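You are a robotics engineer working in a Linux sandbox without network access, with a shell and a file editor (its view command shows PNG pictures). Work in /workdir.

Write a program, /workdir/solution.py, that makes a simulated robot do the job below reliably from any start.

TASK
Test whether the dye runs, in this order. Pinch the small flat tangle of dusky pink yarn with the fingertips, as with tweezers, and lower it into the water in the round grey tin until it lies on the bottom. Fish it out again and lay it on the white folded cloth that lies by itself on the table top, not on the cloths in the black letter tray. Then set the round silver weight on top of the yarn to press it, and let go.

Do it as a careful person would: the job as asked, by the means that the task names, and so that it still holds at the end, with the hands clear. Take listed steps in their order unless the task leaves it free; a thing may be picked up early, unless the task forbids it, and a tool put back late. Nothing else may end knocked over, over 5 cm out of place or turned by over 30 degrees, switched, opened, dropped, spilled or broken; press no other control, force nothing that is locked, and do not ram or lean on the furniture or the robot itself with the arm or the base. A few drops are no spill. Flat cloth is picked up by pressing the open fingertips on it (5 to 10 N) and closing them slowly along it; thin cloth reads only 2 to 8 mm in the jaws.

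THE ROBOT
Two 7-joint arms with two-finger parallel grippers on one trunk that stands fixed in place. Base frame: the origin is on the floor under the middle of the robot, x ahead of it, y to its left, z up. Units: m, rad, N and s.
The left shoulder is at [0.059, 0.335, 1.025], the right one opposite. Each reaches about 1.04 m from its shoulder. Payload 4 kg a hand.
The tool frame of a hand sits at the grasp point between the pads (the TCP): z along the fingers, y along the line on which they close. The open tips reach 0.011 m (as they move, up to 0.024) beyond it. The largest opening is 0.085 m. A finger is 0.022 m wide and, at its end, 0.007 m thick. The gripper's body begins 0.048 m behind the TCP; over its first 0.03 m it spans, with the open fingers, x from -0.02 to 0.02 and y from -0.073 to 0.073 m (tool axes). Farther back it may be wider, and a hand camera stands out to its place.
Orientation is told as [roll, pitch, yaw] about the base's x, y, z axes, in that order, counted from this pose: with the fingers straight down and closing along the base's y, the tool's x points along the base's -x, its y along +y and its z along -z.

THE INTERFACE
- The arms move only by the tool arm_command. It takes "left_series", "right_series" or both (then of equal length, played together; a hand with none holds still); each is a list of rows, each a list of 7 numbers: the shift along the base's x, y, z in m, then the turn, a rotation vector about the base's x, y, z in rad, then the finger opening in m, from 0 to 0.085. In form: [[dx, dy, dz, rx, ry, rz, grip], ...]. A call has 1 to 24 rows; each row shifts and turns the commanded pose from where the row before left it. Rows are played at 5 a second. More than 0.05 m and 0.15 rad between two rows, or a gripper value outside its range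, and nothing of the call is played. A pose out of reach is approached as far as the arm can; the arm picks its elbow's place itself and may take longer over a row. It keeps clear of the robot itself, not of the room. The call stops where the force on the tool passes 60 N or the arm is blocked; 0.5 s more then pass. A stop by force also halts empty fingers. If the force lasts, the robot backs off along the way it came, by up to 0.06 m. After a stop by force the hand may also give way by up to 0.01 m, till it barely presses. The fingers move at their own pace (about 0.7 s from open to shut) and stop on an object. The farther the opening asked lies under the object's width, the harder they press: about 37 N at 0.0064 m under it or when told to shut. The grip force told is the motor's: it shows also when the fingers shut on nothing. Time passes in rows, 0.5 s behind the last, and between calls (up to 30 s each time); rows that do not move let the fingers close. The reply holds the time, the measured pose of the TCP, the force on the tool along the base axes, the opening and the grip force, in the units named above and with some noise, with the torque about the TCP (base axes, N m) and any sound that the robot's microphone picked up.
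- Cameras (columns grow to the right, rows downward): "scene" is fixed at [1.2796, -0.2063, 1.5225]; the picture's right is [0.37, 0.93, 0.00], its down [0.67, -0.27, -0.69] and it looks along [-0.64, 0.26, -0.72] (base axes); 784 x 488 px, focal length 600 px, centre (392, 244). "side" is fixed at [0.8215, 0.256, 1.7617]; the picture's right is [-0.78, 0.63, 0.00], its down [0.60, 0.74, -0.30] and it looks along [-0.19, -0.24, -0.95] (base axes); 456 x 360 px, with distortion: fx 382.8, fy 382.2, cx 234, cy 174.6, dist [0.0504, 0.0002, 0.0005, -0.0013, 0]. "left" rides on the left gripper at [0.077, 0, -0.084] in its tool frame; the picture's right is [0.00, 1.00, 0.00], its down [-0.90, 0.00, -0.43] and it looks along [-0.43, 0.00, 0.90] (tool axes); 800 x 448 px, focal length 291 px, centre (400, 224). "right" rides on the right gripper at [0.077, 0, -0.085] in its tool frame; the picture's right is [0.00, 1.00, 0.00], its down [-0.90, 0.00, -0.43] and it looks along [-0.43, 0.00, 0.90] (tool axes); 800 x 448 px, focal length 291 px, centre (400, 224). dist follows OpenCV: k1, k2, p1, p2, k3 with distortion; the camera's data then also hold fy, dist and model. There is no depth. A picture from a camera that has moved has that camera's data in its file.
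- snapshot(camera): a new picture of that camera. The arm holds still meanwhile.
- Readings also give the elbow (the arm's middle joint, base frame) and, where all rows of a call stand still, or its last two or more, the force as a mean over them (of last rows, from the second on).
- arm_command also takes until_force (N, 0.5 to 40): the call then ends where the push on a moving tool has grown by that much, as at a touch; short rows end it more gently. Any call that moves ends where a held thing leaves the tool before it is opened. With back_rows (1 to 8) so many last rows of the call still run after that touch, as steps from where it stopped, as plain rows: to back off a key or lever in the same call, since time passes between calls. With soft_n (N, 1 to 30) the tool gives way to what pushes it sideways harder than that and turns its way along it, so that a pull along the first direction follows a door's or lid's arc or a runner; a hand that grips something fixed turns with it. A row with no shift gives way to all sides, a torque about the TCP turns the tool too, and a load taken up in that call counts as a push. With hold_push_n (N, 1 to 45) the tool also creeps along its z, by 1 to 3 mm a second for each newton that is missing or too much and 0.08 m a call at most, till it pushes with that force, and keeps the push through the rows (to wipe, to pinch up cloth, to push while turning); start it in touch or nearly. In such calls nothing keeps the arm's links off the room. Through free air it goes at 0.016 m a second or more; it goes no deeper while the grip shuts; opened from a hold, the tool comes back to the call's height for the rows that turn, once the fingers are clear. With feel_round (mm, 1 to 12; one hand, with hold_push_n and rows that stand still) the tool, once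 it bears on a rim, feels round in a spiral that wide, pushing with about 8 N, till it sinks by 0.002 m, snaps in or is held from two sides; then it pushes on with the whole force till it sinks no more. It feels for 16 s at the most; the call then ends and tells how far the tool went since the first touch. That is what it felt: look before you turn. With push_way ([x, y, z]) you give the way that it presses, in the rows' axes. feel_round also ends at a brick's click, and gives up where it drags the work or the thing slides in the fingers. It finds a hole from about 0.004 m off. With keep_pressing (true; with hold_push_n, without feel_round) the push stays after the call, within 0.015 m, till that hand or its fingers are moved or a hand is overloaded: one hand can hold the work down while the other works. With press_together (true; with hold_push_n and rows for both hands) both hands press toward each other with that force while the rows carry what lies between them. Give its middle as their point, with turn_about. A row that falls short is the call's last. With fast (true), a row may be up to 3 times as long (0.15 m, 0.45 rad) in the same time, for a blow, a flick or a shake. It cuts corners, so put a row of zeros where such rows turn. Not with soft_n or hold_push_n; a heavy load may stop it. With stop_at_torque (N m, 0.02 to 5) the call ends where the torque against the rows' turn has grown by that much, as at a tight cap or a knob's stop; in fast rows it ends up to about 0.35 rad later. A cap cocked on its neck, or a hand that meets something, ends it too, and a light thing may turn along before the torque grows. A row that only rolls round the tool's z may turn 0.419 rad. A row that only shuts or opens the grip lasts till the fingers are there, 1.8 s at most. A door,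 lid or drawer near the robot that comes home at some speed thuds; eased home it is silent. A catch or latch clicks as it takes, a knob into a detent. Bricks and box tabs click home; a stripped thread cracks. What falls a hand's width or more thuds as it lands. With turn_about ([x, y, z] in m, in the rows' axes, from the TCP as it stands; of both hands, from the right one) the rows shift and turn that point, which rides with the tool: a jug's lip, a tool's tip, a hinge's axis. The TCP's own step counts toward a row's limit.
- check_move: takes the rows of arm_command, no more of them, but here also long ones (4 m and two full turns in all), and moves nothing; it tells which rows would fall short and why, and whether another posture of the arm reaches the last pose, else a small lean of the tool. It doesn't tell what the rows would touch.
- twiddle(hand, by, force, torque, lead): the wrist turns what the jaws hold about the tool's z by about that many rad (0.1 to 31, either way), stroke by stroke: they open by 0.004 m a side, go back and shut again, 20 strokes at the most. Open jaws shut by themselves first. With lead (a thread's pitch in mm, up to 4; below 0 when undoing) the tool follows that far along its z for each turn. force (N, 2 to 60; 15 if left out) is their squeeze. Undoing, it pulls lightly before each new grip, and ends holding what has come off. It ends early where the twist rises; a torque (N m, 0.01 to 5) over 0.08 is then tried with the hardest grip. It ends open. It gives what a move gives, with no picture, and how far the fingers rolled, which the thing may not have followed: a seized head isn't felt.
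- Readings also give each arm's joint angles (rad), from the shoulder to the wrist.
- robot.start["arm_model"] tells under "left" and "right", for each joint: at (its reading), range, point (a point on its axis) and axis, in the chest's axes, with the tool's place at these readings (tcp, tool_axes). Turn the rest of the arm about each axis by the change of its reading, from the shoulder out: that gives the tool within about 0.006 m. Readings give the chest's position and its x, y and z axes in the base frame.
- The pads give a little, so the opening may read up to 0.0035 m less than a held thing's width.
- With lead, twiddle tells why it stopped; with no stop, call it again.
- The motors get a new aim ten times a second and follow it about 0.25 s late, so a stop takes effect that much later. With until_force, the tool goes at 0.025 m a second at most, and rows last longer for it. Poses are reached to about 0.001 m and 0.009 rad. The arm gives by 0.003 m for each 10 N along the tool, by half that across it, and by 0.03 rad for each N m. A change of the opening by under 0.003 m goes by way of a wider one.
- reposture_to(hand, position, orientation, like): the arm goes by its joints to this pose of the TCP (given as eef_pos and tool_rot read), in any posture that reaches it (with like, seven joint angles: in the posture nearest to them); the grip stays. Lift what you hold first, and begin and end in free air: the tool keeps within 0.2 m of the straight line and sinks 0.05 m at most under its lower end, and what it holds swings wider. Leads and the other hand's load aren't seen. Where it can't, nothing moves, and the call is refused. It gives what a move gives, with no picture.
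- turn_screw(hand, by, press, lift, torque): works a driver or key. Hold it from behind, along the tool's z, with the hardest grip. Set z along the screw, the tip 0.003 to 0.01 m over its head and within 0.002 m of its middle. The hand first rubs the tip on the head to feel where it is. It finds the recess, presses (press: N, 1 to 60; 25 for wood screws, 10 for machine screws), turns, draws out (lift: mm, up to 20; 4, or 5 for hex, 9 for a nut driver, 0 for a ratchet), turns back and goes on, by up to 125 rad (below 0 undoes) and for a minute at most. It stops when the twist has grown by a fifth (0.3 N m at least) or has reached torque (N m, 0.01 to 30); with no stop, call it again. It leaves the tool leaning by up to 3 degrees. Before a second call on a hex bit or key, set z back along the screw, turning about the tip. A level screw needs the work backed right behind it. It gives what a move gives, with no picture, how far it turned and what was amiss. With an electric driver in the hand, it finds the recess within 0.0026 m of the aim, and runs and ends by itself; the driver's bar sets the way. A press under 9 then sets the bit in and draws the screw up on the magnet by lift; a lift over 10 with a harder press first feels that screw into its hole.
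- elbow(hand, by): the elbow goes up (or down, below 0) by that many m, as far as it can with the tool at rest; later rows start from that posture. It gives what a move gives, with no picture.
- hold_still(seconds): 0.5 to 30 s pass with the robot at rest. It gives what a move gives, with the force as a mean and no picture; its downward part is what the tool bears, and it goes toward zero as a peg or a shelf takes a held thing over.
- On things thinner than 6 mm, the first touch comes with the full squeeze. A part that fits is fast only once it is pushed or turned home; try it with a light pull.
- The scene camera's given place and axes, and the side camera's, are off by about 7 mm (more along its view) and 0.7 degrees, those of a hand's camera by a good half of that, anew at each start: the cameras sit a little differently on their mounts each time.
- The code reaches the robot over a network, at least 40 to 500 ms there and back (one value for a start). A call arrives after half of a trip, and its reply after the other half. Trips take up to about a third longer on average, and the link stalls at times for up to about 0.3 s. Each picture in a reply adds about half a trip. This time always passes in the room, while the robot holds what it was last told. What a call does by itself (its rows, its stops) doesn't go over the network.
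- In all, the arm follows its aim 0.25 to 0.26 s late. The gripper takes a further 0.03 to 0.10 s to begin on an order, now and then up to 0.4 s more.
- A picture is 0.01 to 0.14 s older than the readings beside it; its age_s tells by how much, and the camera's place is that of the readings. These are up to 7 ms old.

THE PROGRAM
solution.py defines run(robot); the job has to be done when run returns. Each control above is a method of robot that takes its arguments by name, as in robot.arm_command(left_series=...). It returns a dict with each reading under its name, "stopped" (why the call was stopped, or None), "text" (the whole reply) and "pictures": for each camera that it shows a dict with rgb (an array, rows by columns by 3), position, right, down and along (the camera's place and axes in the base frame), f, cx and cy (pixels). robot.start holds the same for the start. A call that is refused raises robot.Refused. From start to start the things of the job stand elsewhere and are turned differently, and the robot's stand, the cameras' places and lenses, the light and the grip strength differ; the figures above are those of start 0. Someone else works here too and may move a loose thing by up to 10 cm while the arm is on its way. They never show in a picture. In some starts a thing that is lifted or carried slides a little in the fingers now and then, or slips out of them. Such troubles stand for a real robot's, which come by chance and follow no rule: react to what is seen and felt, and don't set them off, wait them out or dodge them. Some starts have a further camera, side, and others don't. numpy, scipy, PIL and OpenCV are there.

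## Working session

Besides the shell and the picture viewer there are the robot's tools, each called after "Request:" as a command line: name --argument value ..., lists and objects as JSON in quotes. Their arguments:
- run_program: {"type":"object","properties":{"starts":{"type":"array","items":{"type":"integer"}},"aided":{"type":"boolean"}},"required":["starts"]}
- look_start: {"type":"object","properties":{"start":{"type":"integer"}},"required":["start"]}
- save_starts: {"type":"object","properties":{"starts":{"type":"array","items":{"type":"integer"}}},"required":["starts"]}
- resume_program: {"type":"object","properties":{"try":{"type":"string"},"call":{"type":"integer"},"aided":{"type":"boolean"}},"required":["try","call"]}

Start 0 reads:
time: 0.0
left_eef_pos: [0.4992, 0.2148, 1.037]
left_tool_rot: [0.0, 0.0, 0.0]
left_wrist_force: [0.3, 0.5, 0.1]
left_wrist_torque: [0.0, -0.03, 0.01]
left_width: 0.0853
left_grip_force: 0.1
left_joint angles: [-0.143, 0.426, -0.607, 1.428, 0.243, 1.365, 2.67]
left_elbow: [0.2295, 0.3604, 1.4115]
right_eef_pos: [0.496, -0.2227, 1.033]
right_tool_rot: [0.0, -0.002, -0.002]
right_wrist_force: [0.0, 0.5, 0.5]
right_wrist_torque: [-0.02, 0.01, 0.02]
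right_width: 0.085
right_grip_force: 0.1
right_joint angles: [-0.407, 0.564, -1.089, 1.447, 0.499, 1.429, 2.454]
right_elbow: [0.2579, -0.4247, 1.3823]
chest position: [-0.0, 0.0, 1.0248]
chest axes: [[1.0, -0.0002, 0.0], [0.0002, 1.0, 0.0], [0.0, 0.0, 1.0]]
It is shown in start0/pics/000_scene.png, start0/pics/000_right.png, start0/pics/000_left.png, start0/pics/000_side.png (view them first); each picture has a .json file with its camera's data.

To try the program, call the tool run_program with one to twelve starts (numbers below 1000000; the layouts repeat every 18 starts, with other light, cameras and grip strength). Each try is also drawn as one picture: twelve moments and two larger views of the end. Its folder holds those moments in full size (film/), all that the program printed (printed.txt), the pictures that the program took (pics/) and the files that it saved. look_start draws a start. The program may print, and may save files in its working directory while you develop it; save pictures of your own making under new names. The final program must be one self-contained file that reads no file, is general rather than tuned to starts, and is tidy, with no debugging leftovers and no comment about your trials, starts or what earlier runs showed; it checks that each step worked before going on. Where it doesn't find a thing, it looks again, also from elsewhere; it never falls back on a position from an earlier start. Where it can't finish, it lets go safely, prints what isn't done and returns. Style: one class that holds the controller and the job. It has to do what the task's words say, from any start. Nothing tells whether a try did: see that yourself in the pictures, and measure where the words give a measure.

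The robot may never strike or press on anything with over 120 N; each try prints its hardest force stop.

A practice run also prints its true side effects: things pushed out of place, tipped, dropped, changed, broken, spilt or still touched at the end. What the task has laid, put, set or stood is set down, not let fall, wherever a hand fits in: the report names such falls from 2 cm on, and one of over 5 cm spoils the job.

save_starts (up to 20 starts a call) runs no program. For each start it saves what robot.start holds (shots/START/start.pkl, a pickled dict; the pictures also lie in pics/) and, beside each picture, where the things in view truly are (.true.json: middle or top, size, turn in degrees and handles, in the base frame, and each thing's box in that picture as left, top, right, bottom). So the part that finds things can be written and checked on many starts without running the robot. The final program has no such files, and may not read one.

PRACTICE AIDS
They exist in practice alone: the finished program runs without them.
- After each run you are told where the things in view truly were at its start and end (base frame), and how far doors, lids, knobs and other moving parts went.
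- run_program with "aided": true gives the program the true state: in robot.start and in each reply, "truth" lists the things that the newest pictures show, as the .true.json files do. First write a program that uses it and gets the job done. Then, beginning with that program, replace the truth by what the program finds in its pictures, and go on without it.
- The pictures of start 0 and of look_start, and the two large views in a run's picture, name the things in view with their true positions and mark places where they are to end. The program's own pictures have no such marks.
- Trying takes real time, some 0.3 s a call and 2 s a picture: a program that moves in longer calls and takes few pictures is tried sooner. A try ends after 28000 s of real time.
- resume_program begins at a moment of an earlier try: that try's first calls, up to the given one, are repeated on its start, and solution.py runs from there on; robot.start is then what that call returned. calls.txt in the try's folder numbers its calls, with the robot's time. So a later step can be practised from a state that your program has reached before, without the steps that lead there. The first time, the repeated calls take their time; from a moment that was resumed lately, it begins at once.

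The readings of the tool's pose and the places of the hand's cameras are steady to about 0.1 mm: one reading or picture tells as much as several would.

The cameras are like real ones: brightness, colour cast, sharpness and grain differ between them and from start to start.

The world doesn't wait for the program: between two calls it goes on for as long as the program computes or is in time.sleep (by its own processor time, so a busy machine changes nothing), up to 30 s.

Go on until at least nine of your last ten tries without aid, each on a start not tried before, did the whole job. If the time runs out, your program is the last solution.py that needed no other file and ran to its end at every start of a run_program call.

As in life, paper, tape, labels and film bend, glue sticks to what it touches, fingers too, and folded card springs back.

```bash
cd /workdir; ls -laR . | head -50; cat start0/pics/*.json; nproc; free -g; python3 -c "import cv2, numpy, scipy; print(cv2.__version__, numpy.__version__, scipy.__version__)"
```

```text
.:
total 16
drwxr-xr-x  4 agent agent 4096 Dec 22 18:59 .
drwxr-xr-x 22 root  root  4096 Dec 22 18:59 ..
drwxr-xr-x  2 agent agent 4096 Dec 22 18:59 pics
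drwxr-xr-x  3 agent agent 4096 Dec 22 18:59 start0

./pics:
total 8
drwxr-xr-x 2 agent agent 4096 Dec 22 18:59 .
drwxr-xr-x 4 agent agent 4096 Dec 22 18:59 ..

./start0:
total 12
drwxr-xr-x 3 agent agent 4096 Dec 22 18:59 .
drwxr-xr-x 4 agent agent 4096 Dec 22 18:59 ..
drwxr-xr-x 2 agent agent 4096 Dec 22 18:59 pics

./start0/pics:
total 1500
drwxr-xr-x 2 agent agent   4096 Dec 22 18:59 .
drwxr-xr-x 3 agent agent   4096 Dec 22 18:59 ..
-rw-r--r-- 1 agent agent    195 Jan  1  1970 000_left.json
-rw-r--r-- 1 agent agent 399974 Jan  1  1970 000_left.png
-rw-r--r-- 1 agent agent    197 Jan  1  1970 000_right.json
-rw-r--r-- 1 agent agent 403348 Jan  1  1970 000_right.png
-rw-r--r-- 1 agent agent    198 Jan  1  1970 000_scene.json
-rw-r--r-- 1 agent agent 471292 Jan  1  1970 000_scene.png
-rw-r--r-- 1 agent agent    274 Jan  1  1970 000_side.json
-rw-r--r-- 1 agent agent 226077 Jan  1  1970 000_side.png
{"position": [0.4223, 0.2145, 1.1207], "right": [0.0007, 1.0, -0.0003], "down": [0.903, -0.0005, 0.4298], "along": [0.4298, -0.0006, -0.903], "f": 290.6, "cx": 400.0, "cy": 224.0, "age_s": 0.031}{"position": [0.4187, -0.2221, 1.1176], "right": [0.0011, 1.0, 0.0002], "down": [0.9025, -0.0011, 0.4309], "along": [0.4309, -0.0003, -0.9025], "f": 290.6, "cx": 400.0, "cy": 224.0, "age_s": 0.033}{"position": [1.2796, -0.2063, 1.5225], "right": [0.3749, 0.9271, 0.0], "down": [0.6718, -0.2716, -0.6891], "along": [-0.6389, 0.2583, -0.7246], "f": 599.7, "cx": 392.0, "cy": 244.0, "age_s": 0.047}{"position": [0.8215, 0.256, 1.7617], "right": [-0.7777, 0.6286, 0.0], "down": [0.5987, 0.7407, -0.3047], "along": [-0.1915, -0.237, -0.9524], "f": 382.8, "cx": 234.0, "cy": 174.6, "fy": 382.2, "dist": [0.0504, 0.0002, 0.0005, -0.0013, 0], "model": "radial", "age_s": 0.041}2
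               total        used        free      shared  buff/cache   available
Mem:               3           0           3           0           0           3
Swap:              0           0           0
4.12.0 2.3.5 1.16.1
```

View /workdir/start0/pics/000_scene.png

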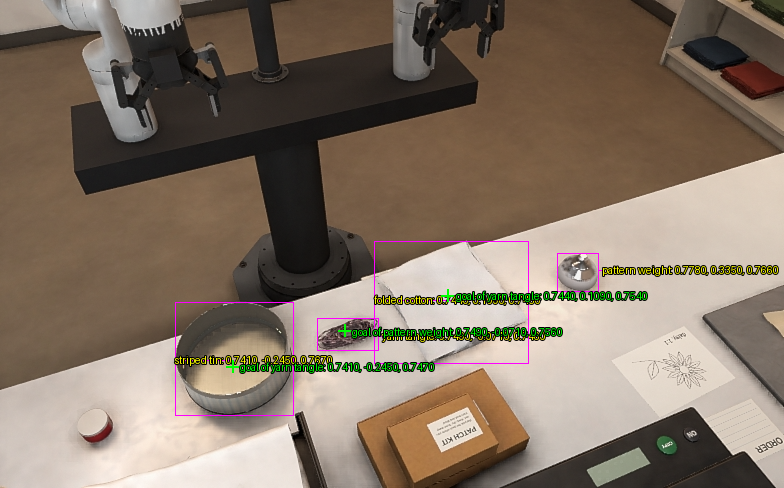

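View /workdir/start0/pics/000_right.png

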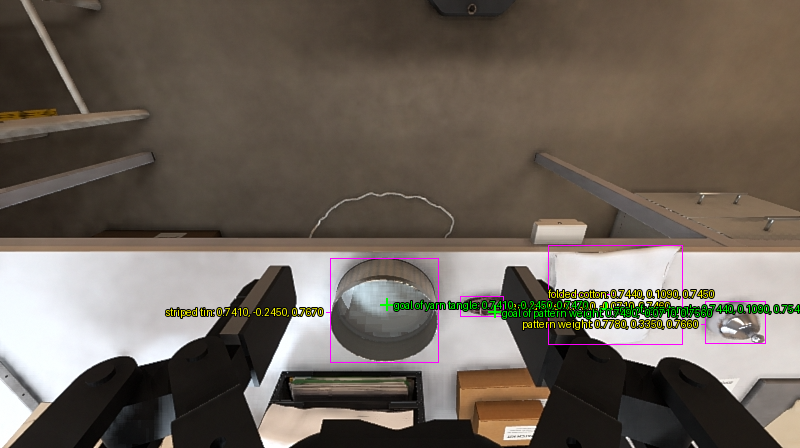

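View /workdir/start0/pics/000_left.png

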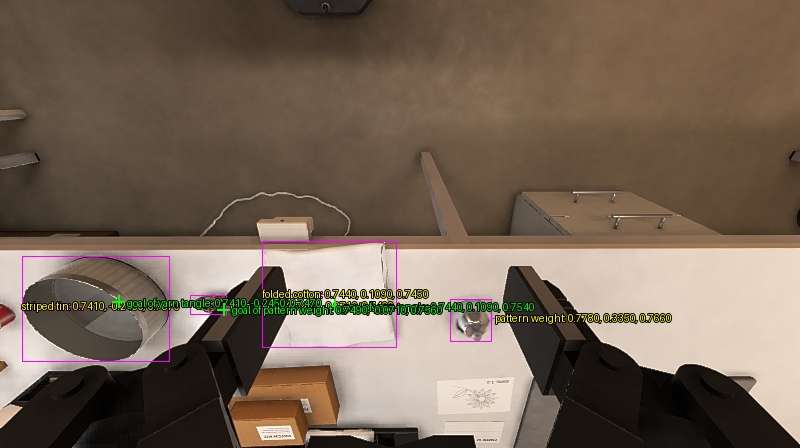

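View /workdir/start0/pics/000_side.png

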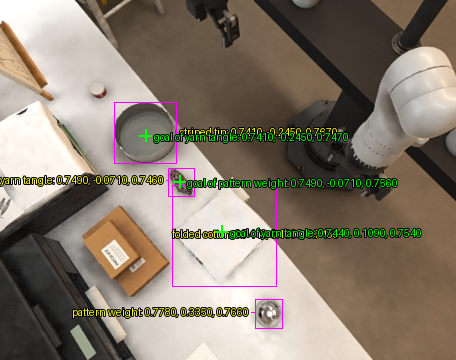

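Request:
save_starts --starts '[0,1,2,3,4,5,6,7,8,9,10,11,12,13,14,15,16,17]'

```text
shots/0: start.pkl, pics/000_scene.true.json, pics/000_right.true.json, pics/000_left.true.json, pics/000_side.true.json
shots/1: start.pkl, pics/000_scene.true.json, pics/000_right.true.json, pics/000_left.true.json, pics/000_side.true.json
shots/2: start.pkl, pics/000_scene.true.json, pics/000_right.true.json, pics/000_left.true.json, pics/000_side.true.json
shots/3: start.pkl, pics/000_scene.true.json, pics/000_right.true.json, pics/000_left.true.json, pics/000_side.true.json
shots/4: start.pkl, pics/000_scene.true.json, pics/000_right.true.json, pics/000_left.true.json, pics/000_side.true.json
shots/5: start.pkl, pics/000_scene.true.json, pics/000_right.true.json, pics/000_left.true.json, pics/000_side.true.json
shots/6: start.pkl, pics/000_scene.true.json, pics/000_right.true.json, pics/000_left.true.json, pics/000_side.true.json
shots/7: start.pkl, pics/000_scene.true.json, pics/000_right.true.json, pics/000_left.true.json, pics/000_side.true.json
shots/8: start.pkl, pics/000_scene.true.json, pics/000_right.true.json, pics/000_left.true.json, pics/000_side.true.json
shots/9: start.pkl, pics/000_scene.true.json, pics/000_right.true.json, pics/000_left.true.json, pics/000_side.true.json
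shots/10: start.pkl, pics/000_scene.true.json, pics/000_right.true.json, pics/000_left.true.json, pics/000_side.true.json
shots/11: start.pkl, pics/000_scene.true.json, pics/000_right.true.json, pics/000_left.true.json, pics/000_side.true.json
shots/12: start.pkl, pics/000_scene.true.json, pics/000_right.true.json, pics/000_left.true.json, pics/000_side.true.json
shots/13: start.pkl, pics/000_scene.true.json, pics/000_right.true.json, pics/000_left.true.json, pics/000_side.true.json
shots/14: start.pkl, pics/000_scene.true.json, pics/000_right.true.json, pics/000_left.true.json, pics/000_side.true.json
shots/15: start.pkl, pics/000_scene.true.json, pics/000_right.true.json, pics/000_left.true.json, pics/000_side.true.json
shots/16: start.pkl, pics/000_scene.true.json, pics/000_right.true.json, pics/000_left.true.json, pics/000_side.true.json
shots/17: start.pkl, pics/000_scene.true.json, pics/000_right.true.json, pics/000_left.true.json, pics/000_side.true.json
```

```bash
cd /workdir; ls -R shots/0 shots/1; cat shots/0/pics/000_scene.true.json; echo; python3 -c "
import pickle
d=pickle.load(open('shots/0/start.pkl','rb'))
for k,v in d.items():
    if k=='pictures':
        for c,p in v.items(): print(c,{a:(b if a!='rgb' else b.shape) for a,b in p.items()})
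    else: print(k,repr(v))
"
```

```text
shots/0:
pics
start.pkl

shots/0/pics:
000_left.json
000_left.png
000_left.true.json
000_right.json
000_right.png
000_right.true.json
000_scene.json
000_scene.png
000_scene.true.json
000_side.json
000_side.png
000_side.true.json

shots/1:
pics
start.pkl

shots/1/pics:
000_left.json
000_left.png
000_left.true.json
000_right.json
000_right.png
000_right.true.json
000_scene.json
000_scene.png
000_scene.true.json
000_side.json
000_side.png
000_side.true.json
{"time_s": 0.0, "things": [{"name": "yarn tangle", "centre": [0.749, -0.071, 0.746], "size": [0.036, 0.1, 0.013], "yaw": 3.0, "tilt": 0, "foot_top_z": [0.74, 0.753], "box": [317, 318, 378, 350]}, {"name": "striped tin", "centre": [0.741, -0.245, 0.767], "size": [0.16, 0.16, 0.055], "yaw": -63.0, "tilt": 0, "foot_top_z": [0.74, 0.795], "box": [175, 302, 293, 415]}, {"name": "folded cotton", "centre": [0.744, 0.109, 0.745], "size": [0.204, 0.178, 0.011], "yaw": 4.0, "tilt": 0, "foot_top_z": [0.74, 0.751], "box": [374, 241, 528, 363]}, {"name": "pattern weight", "centre": [0.778, 0.335, 0.766], "size": [0.068, 0.068, 0.052], "yaw": 144.0, "tilt": 0, "foot_top_z": [0.74, 0.792], "box": [557, 253, 598, 291]}]}
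stopped None
text 'time: 0.0\nleft_eef_pos: [0.4992, 0.2148, 1.037]\nleft_tool_rot: [0.0, 0.0, 0.0]\nleft_wrist_force: [0.3, 0.5, 0.1]\nleft_wrist_torque: [0.0, -0.03, 0.01]\nleft_width: 0.0853\nleft_grip_force: 0.1\nleft_joint angles: [-0.143, 0.426, -0.607, 1.428, 0.243, 1.365, 2.67]\nleft_elbow: [0.2295, 0.3604, 1.4115]\nright_eef_pos: [0.496, -0.2227, 1.033]\nright_tool_rot: [0.0, -0.002, -0.002]\nright_wrist_force: [0.0, 0.5, 0.5]\nright_wrist_torque: [-0.02, 0.01, 0.02]\nright_width: 0.085\nright_grip_force: 0.1\nright_joint angles: [-0.407, 0.564, -1.089, 1.447, 0.499, 1.429, 2.454]\nright_elbow: [0.2579, -0.4247, 1.3823]\nchest position: [-0.0, 0.0, 1.0248]\nchest axes: [[1.0, -0.0002, 0.0], [0.0002, 1.0, 0.0], [0.0, 0.0, 1.0]]'
time 0.0
left_eef_pos [0.4992, 0.2148, 1.037]
left_tool_rot [0.0, 0.0, 0.0]
left_wrist_force [0.3, 0.5, 0.1]
left_wrist_torque [0.0, -0.03, 0.01]
left_width 0.0853
left_grip_force 0.1
left_joint angles [-0.143, 0.426, -0.607, 1.428, 0.243, 1.365, 2.67]
left_elbow [0.2295, 0.3604, 1.4115]
right_eef_pos [0.496, -0.2227, 1.033]
right_tool_rot [0.0, -0.002, -0.002]
right_wrist_force [0.0, 0.5, 0.5]
right_wrist_torque [-0.02, 0.01, 0.02]
right_width 0.085
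right_grip_force 0.1
right_joint angles [-0.407, 0.564, -1.089, 1.447, 0.499, 1.429, 2.454]
right_elbow [0.2579, -0.4247, 1.3823]
chest position [-0.0, 0.0, 1.0248]
chest axes [[1.0, -0.0002, 0.0], [0.0002, 1.0, 0.0], [0.0, 0.0, 1.0]]
scene {'position': array([ 1.2796, -0.2063,  1.5225]), 'right': array([0.3749, 0.9271, 0.    ]), 'down': array([ 0.6718, -0.2716, -0.6891]), 'along': array([-0.6389,  0.2583, -0.7246]), 'f': 599.7, 'cx': 392.0, 'cy': 244.0, 'age_s': 0.047, 'rgb': (488, 784, 3)}
right {'position': array([ 0.4187, -0.2221,  1.1176]), 'right': array([1.1e-03, 1.0e+00, 2.0e-04]), 'down': array([ 0.9025, -0.0011,  0.4309]), 'along': array([ 4.309e-01, -3.000e-04, -9.025e-01]), 'f': 290.6, 'cx': 400.0, 'cy': 224.0, 'age_s': 0.033, 'rgb': (448, 800, 3)}
left {'position': array([0.4223, 0.2145, 1.1207]), 'right': array([ 7.e-04,  1.e+00, -3.e-04]), 'down': array([ 9.030e-01, -5.000e-04,  4.298e-01]), 'along': array([ 4.298e-01, -6.000e-04, -9.030e-01]), 'f': 290.6, 'cx': 400.0, 'cy': 224.0, 'age_s': 0.031, 'rgb': (448, 800, 3)}
side {'position': array([0.8215, 0.256 , 1.7617]), 'right': array([-0.7777,  0.6286,  0.    ]), 'down': array([ 0.5987,  0.7407, -0.3047]), 'along': array([-0.1915, -0.237 , -0.9524]), 'f': 382.8, 'cx': 234.0, 'cy': 174.6, 'fy': 382.2, 'dist': array([ 0.0504,  0.0002,  0.0005, -0.0013,  0.    ]), 'model': 'radial', 'age_s': 0.041, 'rgb': (360, 456, 3)}
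arm_model {'left': {'at': [-0.14259, 0.42569, -0.60685, 1.42698, 0.24312, 1.36415, 2.66966], 'range': [[-3.05433, 3.05433], [-2.19911, 2.19911], [-3.05433, 3.05433], [0.03491, 2.53073], [-3.05433, 3.05433], [-2.04204, 2.04204], [-3.05433, 3.05433]], 'point': [[0.06, 0.33, -0.1284], [0.0592, 0.3353, 0.0], [0.1443, 0.354, 0.1916], [0.2278, 0.3607, 0.3847], [0.407, 0.2622, 0.3434], [0.4992, 0.2149, 0.3217], [0.4991, 0.2148, 0.1542]], 'axis': [[0.0, 0.0, -1.0], [-0.1421, 0.9899, 0.0], [0.4088, 0.0587, 0.9107], [0.3974, 0.8869, -0.2355], [0.8717, -0.4451, -0.2052], [0.4548, 0.8906, 0.0001], [0.0001, 0.0, -1.0]], 'slides': [False, False, False, False, False, False, False], 'tcp': [0.4992, 0.2148, 0.0122], 'tool_axes': [[-1.0, 0.0001, -0.0001], [0.0001, 1.0, 0.0], [0.0001, 0.0, -1.0]]}, 'right': {'at': [-0.40666, 0.56322, -1.08961, 1.44618, 0.49847, 1.42873, 2.45376], 'range': [[-3.05433, 3.05433], [-2.19911, 2.19911], [-3.05433, 3.05433], [0.03491, 2.53073], [-3.05433, 3.05433], [-2.04204, 2.04204], [-3.05433, 3.05433]], 'point': [[0.06, -0.33, -0.1284], [0.0579, -0.3349, 0.0], [0.1585, -0.3852, 0.1779], [0.2585, -0.425, 0.3588], [0.4148, -0.2896, 0.3326], [0.4958, -0.2229, 0.3178], [0.4959, -0.2226, 0.1503]], 'axis': [[0.0, 0.0, 1.0], [0.3955, 0.9185, 0.0], [-0.4904, 0.2112, -0.8455], [-0.5053, 0.7216, 0.4733], [-0.7655, -0.628, 0.1401], [-0.6342, 0.7731, -0.0001], [-0.0012, -0.0008, 1.0]], 'slides': [False, False, False, False, False, False, False], 'tcp': [0.496, -0.2225, 0.0083], 'tool_axes': [[-1.0, 0.0008, -0.0012], [0.0008, 1.0, 0.0008], [0.0012, 0.0008, -1.0]]}}
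```

```bash
cd /workdir; mkdir -p dev view; cat > dev/overview.py <<'E'
import pickle,json,glob,sys,numpy as np,cv2
from PIL import Image
starts=[int(a) for a in sys.argv[2:]]
for s in starts:
    d=pickle.load(open(f'shots/{s}/start.pkl','rb'))
    T={}
    for f in glob.glob(f'shots/{s}/pics/*.true.json'):
        for t in json.load(open(f))['things']: T[t['name']]=t
    print('==',s,list(d['pictures']),'L',d['left_eef_pos'],d['left_tool_rot'],'R',d['right_eef_pos'],d['right_tool_rot'],'chest',d['chest position'], 'scene',d['pictures']['scene']['position'],d['pictures']['scene']['f'],d['pictures']['left']['f'],d['pictures']['left']['rgb'].shape,d['pictures']['left'].get('dist'))
    for n,t in sorted(T.items()): print('   ',n,t['centre'],t['size'],t['yaw'],t['tilt'],t['foot_top_z'])
ims=[]
for s in starts:
    d=pickle.load(open(f'shots/{s}/start.pkl','rb'))
    im=cv2.resize(d['pictures']['scene']['rgb'],(784,488)).copy()
    cv2.putText(im,str(s),(10,30),0,1,(255,255,0),2)
    ims.append(im)
for k in range(0,len(ims),6):
    g=ims[k:k+6]
    while len(g)<6: g.append(np.zeros_like(ims[0]))
    Image.fromarray(np.vstack([np.hstack(g[i:i+2]) for i in (0,2,4)])).save(f'view/{sys.argv[1]}_{k//6}.png')
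E
python3 dev/overview.py scene $(seq 0 17)
```

```text
== 0 ['scene', 'right', 'left', 'side'] L [0.4992, 0.2148, 1.037] [0.0, 0.0, 0.0] R [0.496, -0.2227, 1.033] [0.0, -0.002, -0.002] chest [-0.0, 0.0, 1.0248] scene [ 1.2796 -0.2063  1.5225] 599.7 290.6 (448, 800, 3) None
    folded cotton [0.744, 0.109, 0.745] [0.204, 0.178, 0.011] 4.0 0 [0.74, 0.751]
    pattern weight [0.778, 0.335, 0.766] [0.068, 0.068, 0.052] 144.0 0 [0.74, 0.792]
    striped tin [0.741, -0.245, 0.767] [0.16, 0.16, 0.055] -63.0 0 [0.74, 0.795]
    yarn tangle [0.749, -0.071, 0.746] [0.036, 0.1, 0.013] 3.0 0 [0.74, 0.753]
== 1 ['scene', 'right', 'left', 'side'] L [0.4259, 0.1733, 1.0603] [0.0, 0.0, 0.0] R [0.4508, -0.3034, 1.0503] [0.0, 0.0, 0.0] chest [0.0001, 0.0001, 1.0248] scene [0.9955 0.3401 1.6275] 435.0 290.6 (448, 800, 3) None
    folded cotton [0.77, 0.08, 0.745] [0.204, 0.178, 0.011] -90.0 0 [0.74, 0.751]
    pattern weight [0.986, 0.192, 0.766] [0.068, 0.068, 0.052] -83.0 0 [0.74, 0.792]
    striped tin [0.723, -0.299, 0.767] [0.16, 0.16, 0.055] -169.0 0 [0.74, 0.795]
    yarn tangle [0.823, -0.11, 0.746] [0.036, 0.1, 0.013] -140.0 0 [0.74, 0.753]
== 2 ['scene', 'right', 'left', 'side'] L [0.4815, 0.2514, 1.0451] [0.0, 0.0, 0.0] R [0.4275, -0.169, 1.1057] [0.0, 0.0, 0.0] chest [0.0001, -0.0002, 1.025] scene [ 1.1982 -0.1594  1.6084] 538.3 290.6 (448, 800, 3) None
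    folded cotton [0.7, 0.116, 0.745] [0.204, 0.178, 0.011] -147.0 0 [0.74, 0.751]
    pattern weight [0.636, 0.418, 0.766] [0.068, 0.068, 0.052] -17.0 0 [0.74, 0.792]
    striped tin [0.729, -0.236, 0.767] [0.16, 0.16, 0.055] 20.0 0 [0.74, 0.795]
    yarn tangle [0.723, -0.062, 0.746] [0.036, 0.1, 0.013] -109.0 0 [0.74, 0.753]
== 3 ['scene', 'right', 'left', 'side'] L [0.5128, 0.1791, 1.0112] [0.0, 0.0, 0.0] R [0.4368, -0.144, 1.093] [0.0, 0.0, 0.0] chest [-0.0001, 0.0002, 1.0249] scene [0.8422 0.6081 1.5894] 494.8 290.6 (448, 800, 3) None
    folded cotton [0.678, 0.163, 0.745] [0.204, 0.178, 0.011] 83.0 0 [0.74, 0.751]
    pattern weight [0.685, 0.375, 0.766] [0.068, 0.068, 0.052] -116.0 0 [0.74, 0.792]
    striped tin [0.722, -0.253, 0.767] [0.16, 0.16, 0.055] -104.0 0 [0.74, 0.795]
    yarn tangle [0.744, -0.05, 0.746] [0.036, 0.1, 0.013] 170.0 0 [0.74, 0.753]
== 4 ['scene', 'right', 'left', 'side'] L [0.438, 0.1401, 1.0432] [0.0, 0.0, 0.0] R [0.4073, -0.2133, 1.1071] [0.0, -0.002, 0.0] chest [-0.0, 0.0001, 1.0248] scene [0.7418 0.775  1.3612] 517.6 290.6 (448, 800, 3) None
    folded cotton [0.784, 0.108, 0.745] [0.204, 0.178, 0.011] 95.0 0 [0.74, 0.751]
    pattern weight [0.79, 0.322, 0.766] [0.068, 0.068, 0.052] -73.0 0 [0.74, 0.792]
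    striped tin [0.762, -0.267, 0.767] [0.16, 0.16, 0.055] -108.0 0 [0.74, 0.795]
    yarn tangle [0.811, -0.091, 0.746] [0.036, 0.1, 0.013] -43.0 0 [0.74, 0.753]
== 5 ['scene', 'right', 'left', 'side'] L [0.4934, 0.2276, 1.0181] [0.0, 0.0, 0.0] R [0.436, -0.1462, 1.0786] [0.0, 0.0, 0.0] chest [0.0, 0.0, 1.0247] scene [ 1.3995 -0.1662  1.4122] 635.0 290.6 (448, 800, 3) None
    folded cotton [0.683, 0.107, 0.745] [0.204, 0.178, 0.011] 179.0 0 [0.74, 0.751]
    pattern weight [0.775, 0.532, 0.766] [0.068, 0.068, 0.052] 162.0 0 [0.74, 0.792]
    striped tin [0.685, -0.235, 0.767] [0.16, 0.16, 0.055] 30.0 0 [0.74, 0.795]
    yarn tangle [0.768, -0.062, 0.746] [0.036, 0.1, 0.013] -44.0 0 [0.74, 0.753]
== 6 ['scene', 'right', 'left', 'side'] L [0.5018, 0.2086, 1.0242] [0.0, 0.0, 0.0] R [0.423, -0.1805, 1.0702] [0.002, -0.002, 0.0] chest [0.0001, 0.0, 1.0248] scene [0.911  0.4255 1.6504] 483.2 290.6 (448, 800, 3) None
    folded cotton [0.741, 0.145, 0.745] [0.204, 0.178, 0.011] -91.0 0 [0.74, 0.751]
    pattern weight [0.743, 0.323, 0.766] [0.068, 0.068, 0.052] -12.0 0 [0.74, 0.792]
    striped tin [0.724, -0.332, 0.767] [0.16, 0.16, 0.055] -179.0 0 [0.74, 0.795]
    yarn tangle [0.801, -0.186, 0.746] [0.036, 0.1, 0.013] 44.0 0 [0.74, 0.753]
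== 7 ['scene', 'right', 'left', 'side'] L [0.4506, 0.0928, 1.0562] [0.0, 0.0, 0.0] R [0.4659, -0.2796, 1.0642] [0.0, 0.0, 0.0] chest [0.0, -0.0001, 1.025] scene [ 0.9019 -0.5697  1.6074] 440.7 290.6 (448, 800, 3) None
    folded cotton [0.689, 0.046, 0.745] [0.204, 0.178, 0.011] 17.0 0 [0.74, 0.751]
    pattern weight [0.676, 0.245, 0.766] [0.068, 0.068, 0.052] 103.0 0 [0.74, 0.792]
    striped tin [0.683, -0.382, 0.767] [0.16, 0.16, 0.055] -176.0 0 [0.74, 0.795]
    yarn tangle [0.683, -0.145, 0.746] [0.036, 0.1, 0.013] 160.0 0 [0.74, 0.753]
== 8 ['scene', 'right', 'left', 'side'] L [0.4972, 0.219, 1.0233] [0.0, 0.0, 0.0] R [0.4166, -0.1947, 1.093] [0.0, 0.0, 0.0] chest [-0.0003, 0.0, 1.0248] scene [ 0.878  -0.3693  1.6988] 441.1 290.6 (448, 800, 3) None
    folded cotton [0.732, 0.186, 0.745] [0.204, 0.178, 0.011] 175.0 0 [0.74, 0.751]
    pattern weight [0.867, 0.52, 0.766] [0.068, 0.068, 0.052] 152.0 0 [0.74, 0.792]
    striped tin [0.714, -0.238, 0.767] [0.16, 0.16, 0.055] -89.0 0 [0.74, 0.795]
    yarn tangle [0.795, -0.086, 0.746] [0.036, 0.1, 0.013] 78.0 0 [0.74, 0.753]
== 9 ['scene', 'right', 'left', 'side'] L [0.5189, 0.1617, 1.0262] [0.0, 0.0, 0.0] R [0.4675, -0.2769, 1.0169] [0.0, 0.0, -0.002] chest [-0.0001, -0.0, 1.0249] scene [1.0844 0.2265 1.6717] 670.4 290.6 (448, 800, 3) None
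    folded cotton [0.72, 0.13, 0.745] [0.204, 0.178, 0.011] -90.0 0 [0.74, 0.751]
    pattern weight [0.63, 0.344, 0.766] [0.068, 0.068, 0.052] -95.0 0 [0.74, 0.792]
    pin pot [0.72, -0.45, 0.752] [0.04, 0.04, 0.024] -90.0 0 [0.74, 0.764]
    striped tin [0.714, -0.287, 0.767] [0.16, 0.16, 0.055] -120.0 0 [0.74, 0.795]
    yarn tangle [0.714, -0.058, 0.746] [0.036, 0.1, 0.013] 110.0 0 [0.74, 0.753]
== 10 ['scene', 'right', 'left', 'side'] L [0.4305, 0.1617, 1.055] [0.0, 0.0, 0.0] R [0.4195, -0.1884, 1.1134] [0.0, 0.0, 0.0] chest [0.0, -0.0, 1.0248] scene [ 1.0124 -0.4438  1.6169] 460.1 290.6 (448, 800, 3) None
    folded cotton [0.72, 0.13, 0.745] [0.204, 0.178, 0.011] -90.0 0 [0.74, 0.751]
    pattern weight [0.69, 0.296, 0.766] [0.068, 0.068, 0.052] 30.0 0 [0.74, 0.792]
    striped tin [0.698, -0.302, 0.767] [0.16, 0.16, 0.055] 32.0 0 [0.74, 0.795]
    yarn tangle [0.707, -0.065, 0.746] [0.036, 0.1, 0.013] 61.0 0 [0.74, 0.753]
== 11 ['scene', 'right', 'left', 'side'] L [0.5045, 0.2012, 1.0213] [0.0, 0.0, 0.0] R [0.505, -0.2008, 1.0335] [0.0, 0.0, 0.0] chest [-0.0002, -0.0, 1.0249] scene [ 1.1108 -0.4553  1.3996] 532.3 290.6 (448, 800, 3) None
    folded cotton [0.704, 0.168, 0.745] [0.204, 0.178, 0.011] 159.0 0 [0.74, 0.751]
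    pattern weight [0.785, 0.451, 0.766] [0.068, 0.068, 0.052] 163.0 0 [0.74, 0.792]
    pin pot [0.72, -0.4, 0.752] [0.04, 0.04, 0.024] -90.0 0 [0.74, 0.764]
    striped tin [0.714, -0.162, 0.767] [0.16, 0.16, 0.055] 100.0 0 [0.74, 0.795]
    yarn tangle [0.74, -0.01, 0.746] [0.036, 0.1, 0.013] -90.0 0 [0.74, 0.753]
== 12 ['scene', 'right', 'left', 'side'] L [0.4209, 0.1851, 1.0914] [0.0, 0.0, 0.0] R [0.4234, -0.1799, 1.1071] [0.002, 0.0, 0.0] chest [-0.0001, 0.0, 1.025] scene [ 1.2688 -0.2293  1.5426] 563.0 290.6 (448, 800, 3) None
    folded cotton [0.672, 0.105, 0.745] [0.204, 0.178, 0.011] -92.0 0 [0.74, 0.751]
    pattern weight [0.802, 0.359, 0.766] [0.068, 0.068, 0.052] -54.0 0 [0.74, 0.792]
    striped tin [0.682, -0.304, 0.767] [0.16, 0.16, 0.055] 134.0 0 [0.74, 0.795]
    yarn tangle [0.733, -0.076, 0.746] [0.036, 0.1, 0.013] -133.0 0 [0.74, 0.753]
== 13 ['scene', 'right', 'left', 'side'] L [0.5011, 0.2103, 1.0274] [0.0, 0.0, 0.0] R [0.4954, -0.2239, 1.0441] [0.0, -0.002, -0.002] chest [-0.0001, 0.0, 1.0248] scene [ 1.163  -0.2801  1.5735] 524.4 290.6 (448, 800, 3) NoneTraceback (most recent call last):
  File "/workdir/dev/overview.py", line 10, in <module>
    for n,t in sorted(T.items()): print('   ',n,t['centre'],t['size'],t['yaw'],t['tilt'],t['foot_top_z'])
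                                                            ~^^^^^^^^
KeyError: 'size'
```

```bash
cd /workdir; sed -i "s/t\['centre'\],t\['size'\],t\['yaw'\],t\['tilt'\],t\['foot_top_z'\]/t.get('centre'),t.get('size'),t.get('yaw'),t.get('foot_top_z')/" dev/overview.py; python3 dev/overview.py scene $(seq 0 17) | tail -32; cat shots/13/pics/000_scene.true.json
```

```text
    folded cotton [0.672, 0.105, 0.745] [0.204, 0.178, 0.011] -92.0 [0.74, 0.751]
    pattern weight [0.802, 0.359, 0.766] [0.068, 0.068, 0.052] -54.0 [0.74, 0.792]
    striped tin [0.682, -0.304, 0.767] [0.16, 0.16, 0.055] 134.0 [0.74, 0.795]
    yarn tangle [0.733, -0.076, 0.746] [0.036, 0.1, 0.013] -133.0 [0.74, 0.753]
== 13 ['scene', 'right', 'left', 'side'] L [0.5011, 0.2103, 1.0274] [0.0, 0.0, 0.0] R [0.4954, -0.2239, 1.0441] [0.0, -0.002, -0.002] chest [-0.0001, 0.0, 1.0248] scene [ 1.163  -0.2801  1.5735] 524.4 290.6 (448, 800, 3) None
    calico piece [0.878, -0.276, 0.854] None None None
    folded cotton [0.693, 0.222, 0.745] [0.204, 0.178, 0.011] -92.0 [0.74, 0.751]
    pattern weight [0.583, 0.496, 0.766] [0.068, 0.068, 0.052] -125.0 [0.74, 0.792]
    pin pot [0.67, -0.4, 0.752] [0.04, 0.04, 0.024] -90.0 [0.74, 0.764]
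    striped tin [0.663, -0.269, 0.767] [0.16, 0.16, 0.055] 171.0 [0.74, 0.795]
    yarn tangle [0.65, -0.014, 0.746] [0.036, 0.1, 0.013] -75.0 [0.74, 0.753]
== 14 ['scene', 'right', 'left', 'side'] L [0.4417, 0.1281, 1.067] [0.0, 0.0, 0.0] R [0.4813, -0.2529, 1.0708] [0.0, -0.002, -0.002] chest [-0.0001, -0.0002, 1.0248] scene [ 0.7969 -0.6525  1.5261] 472.8 290.6 (448, 800, 3) None
    folded cotton [0.666, 0.036, 0.745] [0.204, 0.178, 0.011] 89.0 [0.74, 0.751]
    pattern weight [0.74, 0.22, 0.766] [0.068, 0.068, 0.052] 86.0 [0.74, 0.792]
    striped tin [0.691, -0.315, 0.767] [0.16, 0.16, 0.055] -168.0 [0.74, 0.795]
    yarn tangle [0.687, -0.12, 0.746] [0.036, 0.1, 0.013] 109.0 [0.74, 0.753]
== 15 ['scene', 'right', 'left', 'side'] L [0.4264, 0.1723, 1.0583] [0.0, 0.0, 0.0] R [0.4996, -0.2142, 1.0604] [0.0, 0.0, 0.0] chest [0.0002, 0.0, 1.0249] scene [1.3002 0.2822 1.4649] 670.4 290.6 (448, 800, 3) None
    folded cotton [0.72, 0.09, 0.745] [0.204, 0.178, 0.011] 9.0 [0.74, 0.751]
    pattern weight [0.634, 0.368, 0.766] [0.068, 0.068, 0.052] -35.0 [0.74, 0.792]
    pin pot [0.72, -0.45, 0.752] [0.04, 0.04, 0.024] -90.0 [0.74, 0.764]
    striped tin [0.717, -0.293, 0.767] [0.16, 0.16, 0.055] -171.0 [0.74, 0.795]
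    yarn tangle [0.66, -0.102, 0.746] [0.036, 0.1, 0.013] 106.0 [0.74, 0.753]
== 16 ['scene', 'right', 'left', 'side'] L [0.417, 0.194, 1.1069] [0.0, 0.0, 0.0] R [0.4262, -0.1727, 1.0812] [0.0, 0.0, 0.0] chest [-0.0, 0.0, 1.0247] scene [ 0.7027 -0.5409  1.5897] 471.0 290.6 (448, 800, 3) None
    folded cotton [0.684, 0.219, 0.745] [0.204, 0.178, 0.011] 169.0 [0.74, 0.751]
    pattern weight [0.884, 0.269, 0.766] [0.068, 0.068, 0.052] 139.0 [0.74, 0.792]
    striped tin [0.681, -0.268, 0.767] [0.16, 0.16, 0.055] 89.0 [0.74, 0.795]
    yarn tangle [0.72, -0.051, 0.746] [0.036, 0.1, 0.013] 20.0 [0.74, 0.753]
== 17 ['scene', 'right', 'left', 'side'] L [0.4936, 0.2271, 1.0146] [0.0, 0.0, 0.0] R [0.4159, -0.1965, 1.1072] [0.0, 0.0, 0.0] chest [0.0, -0.0001, 1.0247] scene [0.712  0.7016 1.4644] 444.9 290.6 (448, 800, 3) None
    folded cotton [0.707, 0.176, 0.745] [0.204, 0.178, 0.011] -119.0 [0.74, 0.751]
    pattern weight [0.761, 0.361, 0.766] [0.068, 0.068, 0.052] 167.0 [0.74, 0.792]
    striped tin [0.661, -0.309, 0.767] [0.16, 0.16, 0.055] -91.0 [0.74, 0.795]
    yarn tangle [0.668, -0.058, 0.746] [0.036, 0.1, 0.013] -116.0 [0.74, 0.753]
{"time_s": 0.0, "things": [{"name": "yarn tangle", "centre": [0.65, -0.014, 0.746], "size": [0.036, 0.1, 0.013], "yaw": -75.0, "tilt": 0, "foot_top_z": [0.74, 0.753], "box": [370, 301, 410, 337]}, {"name": "striped tin", "centre": [0.663, -0.269, 0.767], "size": [0.16, 0.16, 0.055], "yaw": 171.0, "tilt": 0, "foot_top_z": [0.74, 0.795], "box": [206, 326, 309, 428]}, {"name": "folded cotton", "centre": [0.693, 0.222, 0.745], "size": [0.204, 0.178, 0.011], "yaw": -92.0, "tilt": 0, "foot_top_z": [0.74, 0.751], "box": [442, 246, 577, 346]}, {"name": "pattern weight", "centre": [0.583, 0.496, 0.766], "size": [0.068, 0.068, 0.052], "yaw": -125.0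, "tilt": 0, "foot_top_z": [0.74, 0.792], "box": [560, 198, 591, 227]}, {"name": "pin pot", "centre": [0.67, -0.4, 0.752], "size": [0.04, 0.04, 0.024], "yaw": -90.0, "tilt": 0, "foot_top_z": [0.74, 0.764], "box": [168, 401, 198, 431]}, {"name": "calico piece", "centre": [0.878, -0.276, 0.854], "corners": [[0.976, -0.16, 0.86], [0.811, -0.15, 0.816], [0.808, -0.392, 0.83], [0.969, -0.394, 0.856]], "top_z": 0.866, "own_corners": [[0.811, -0.15, 0.816], [0.81, -0.387, 0.806], [0.969, -0.394, 0.856], [0.976, -0.16, 0.86]], "lies_open": 0.78, "box": [188, 399, 399, 488]}]}
```

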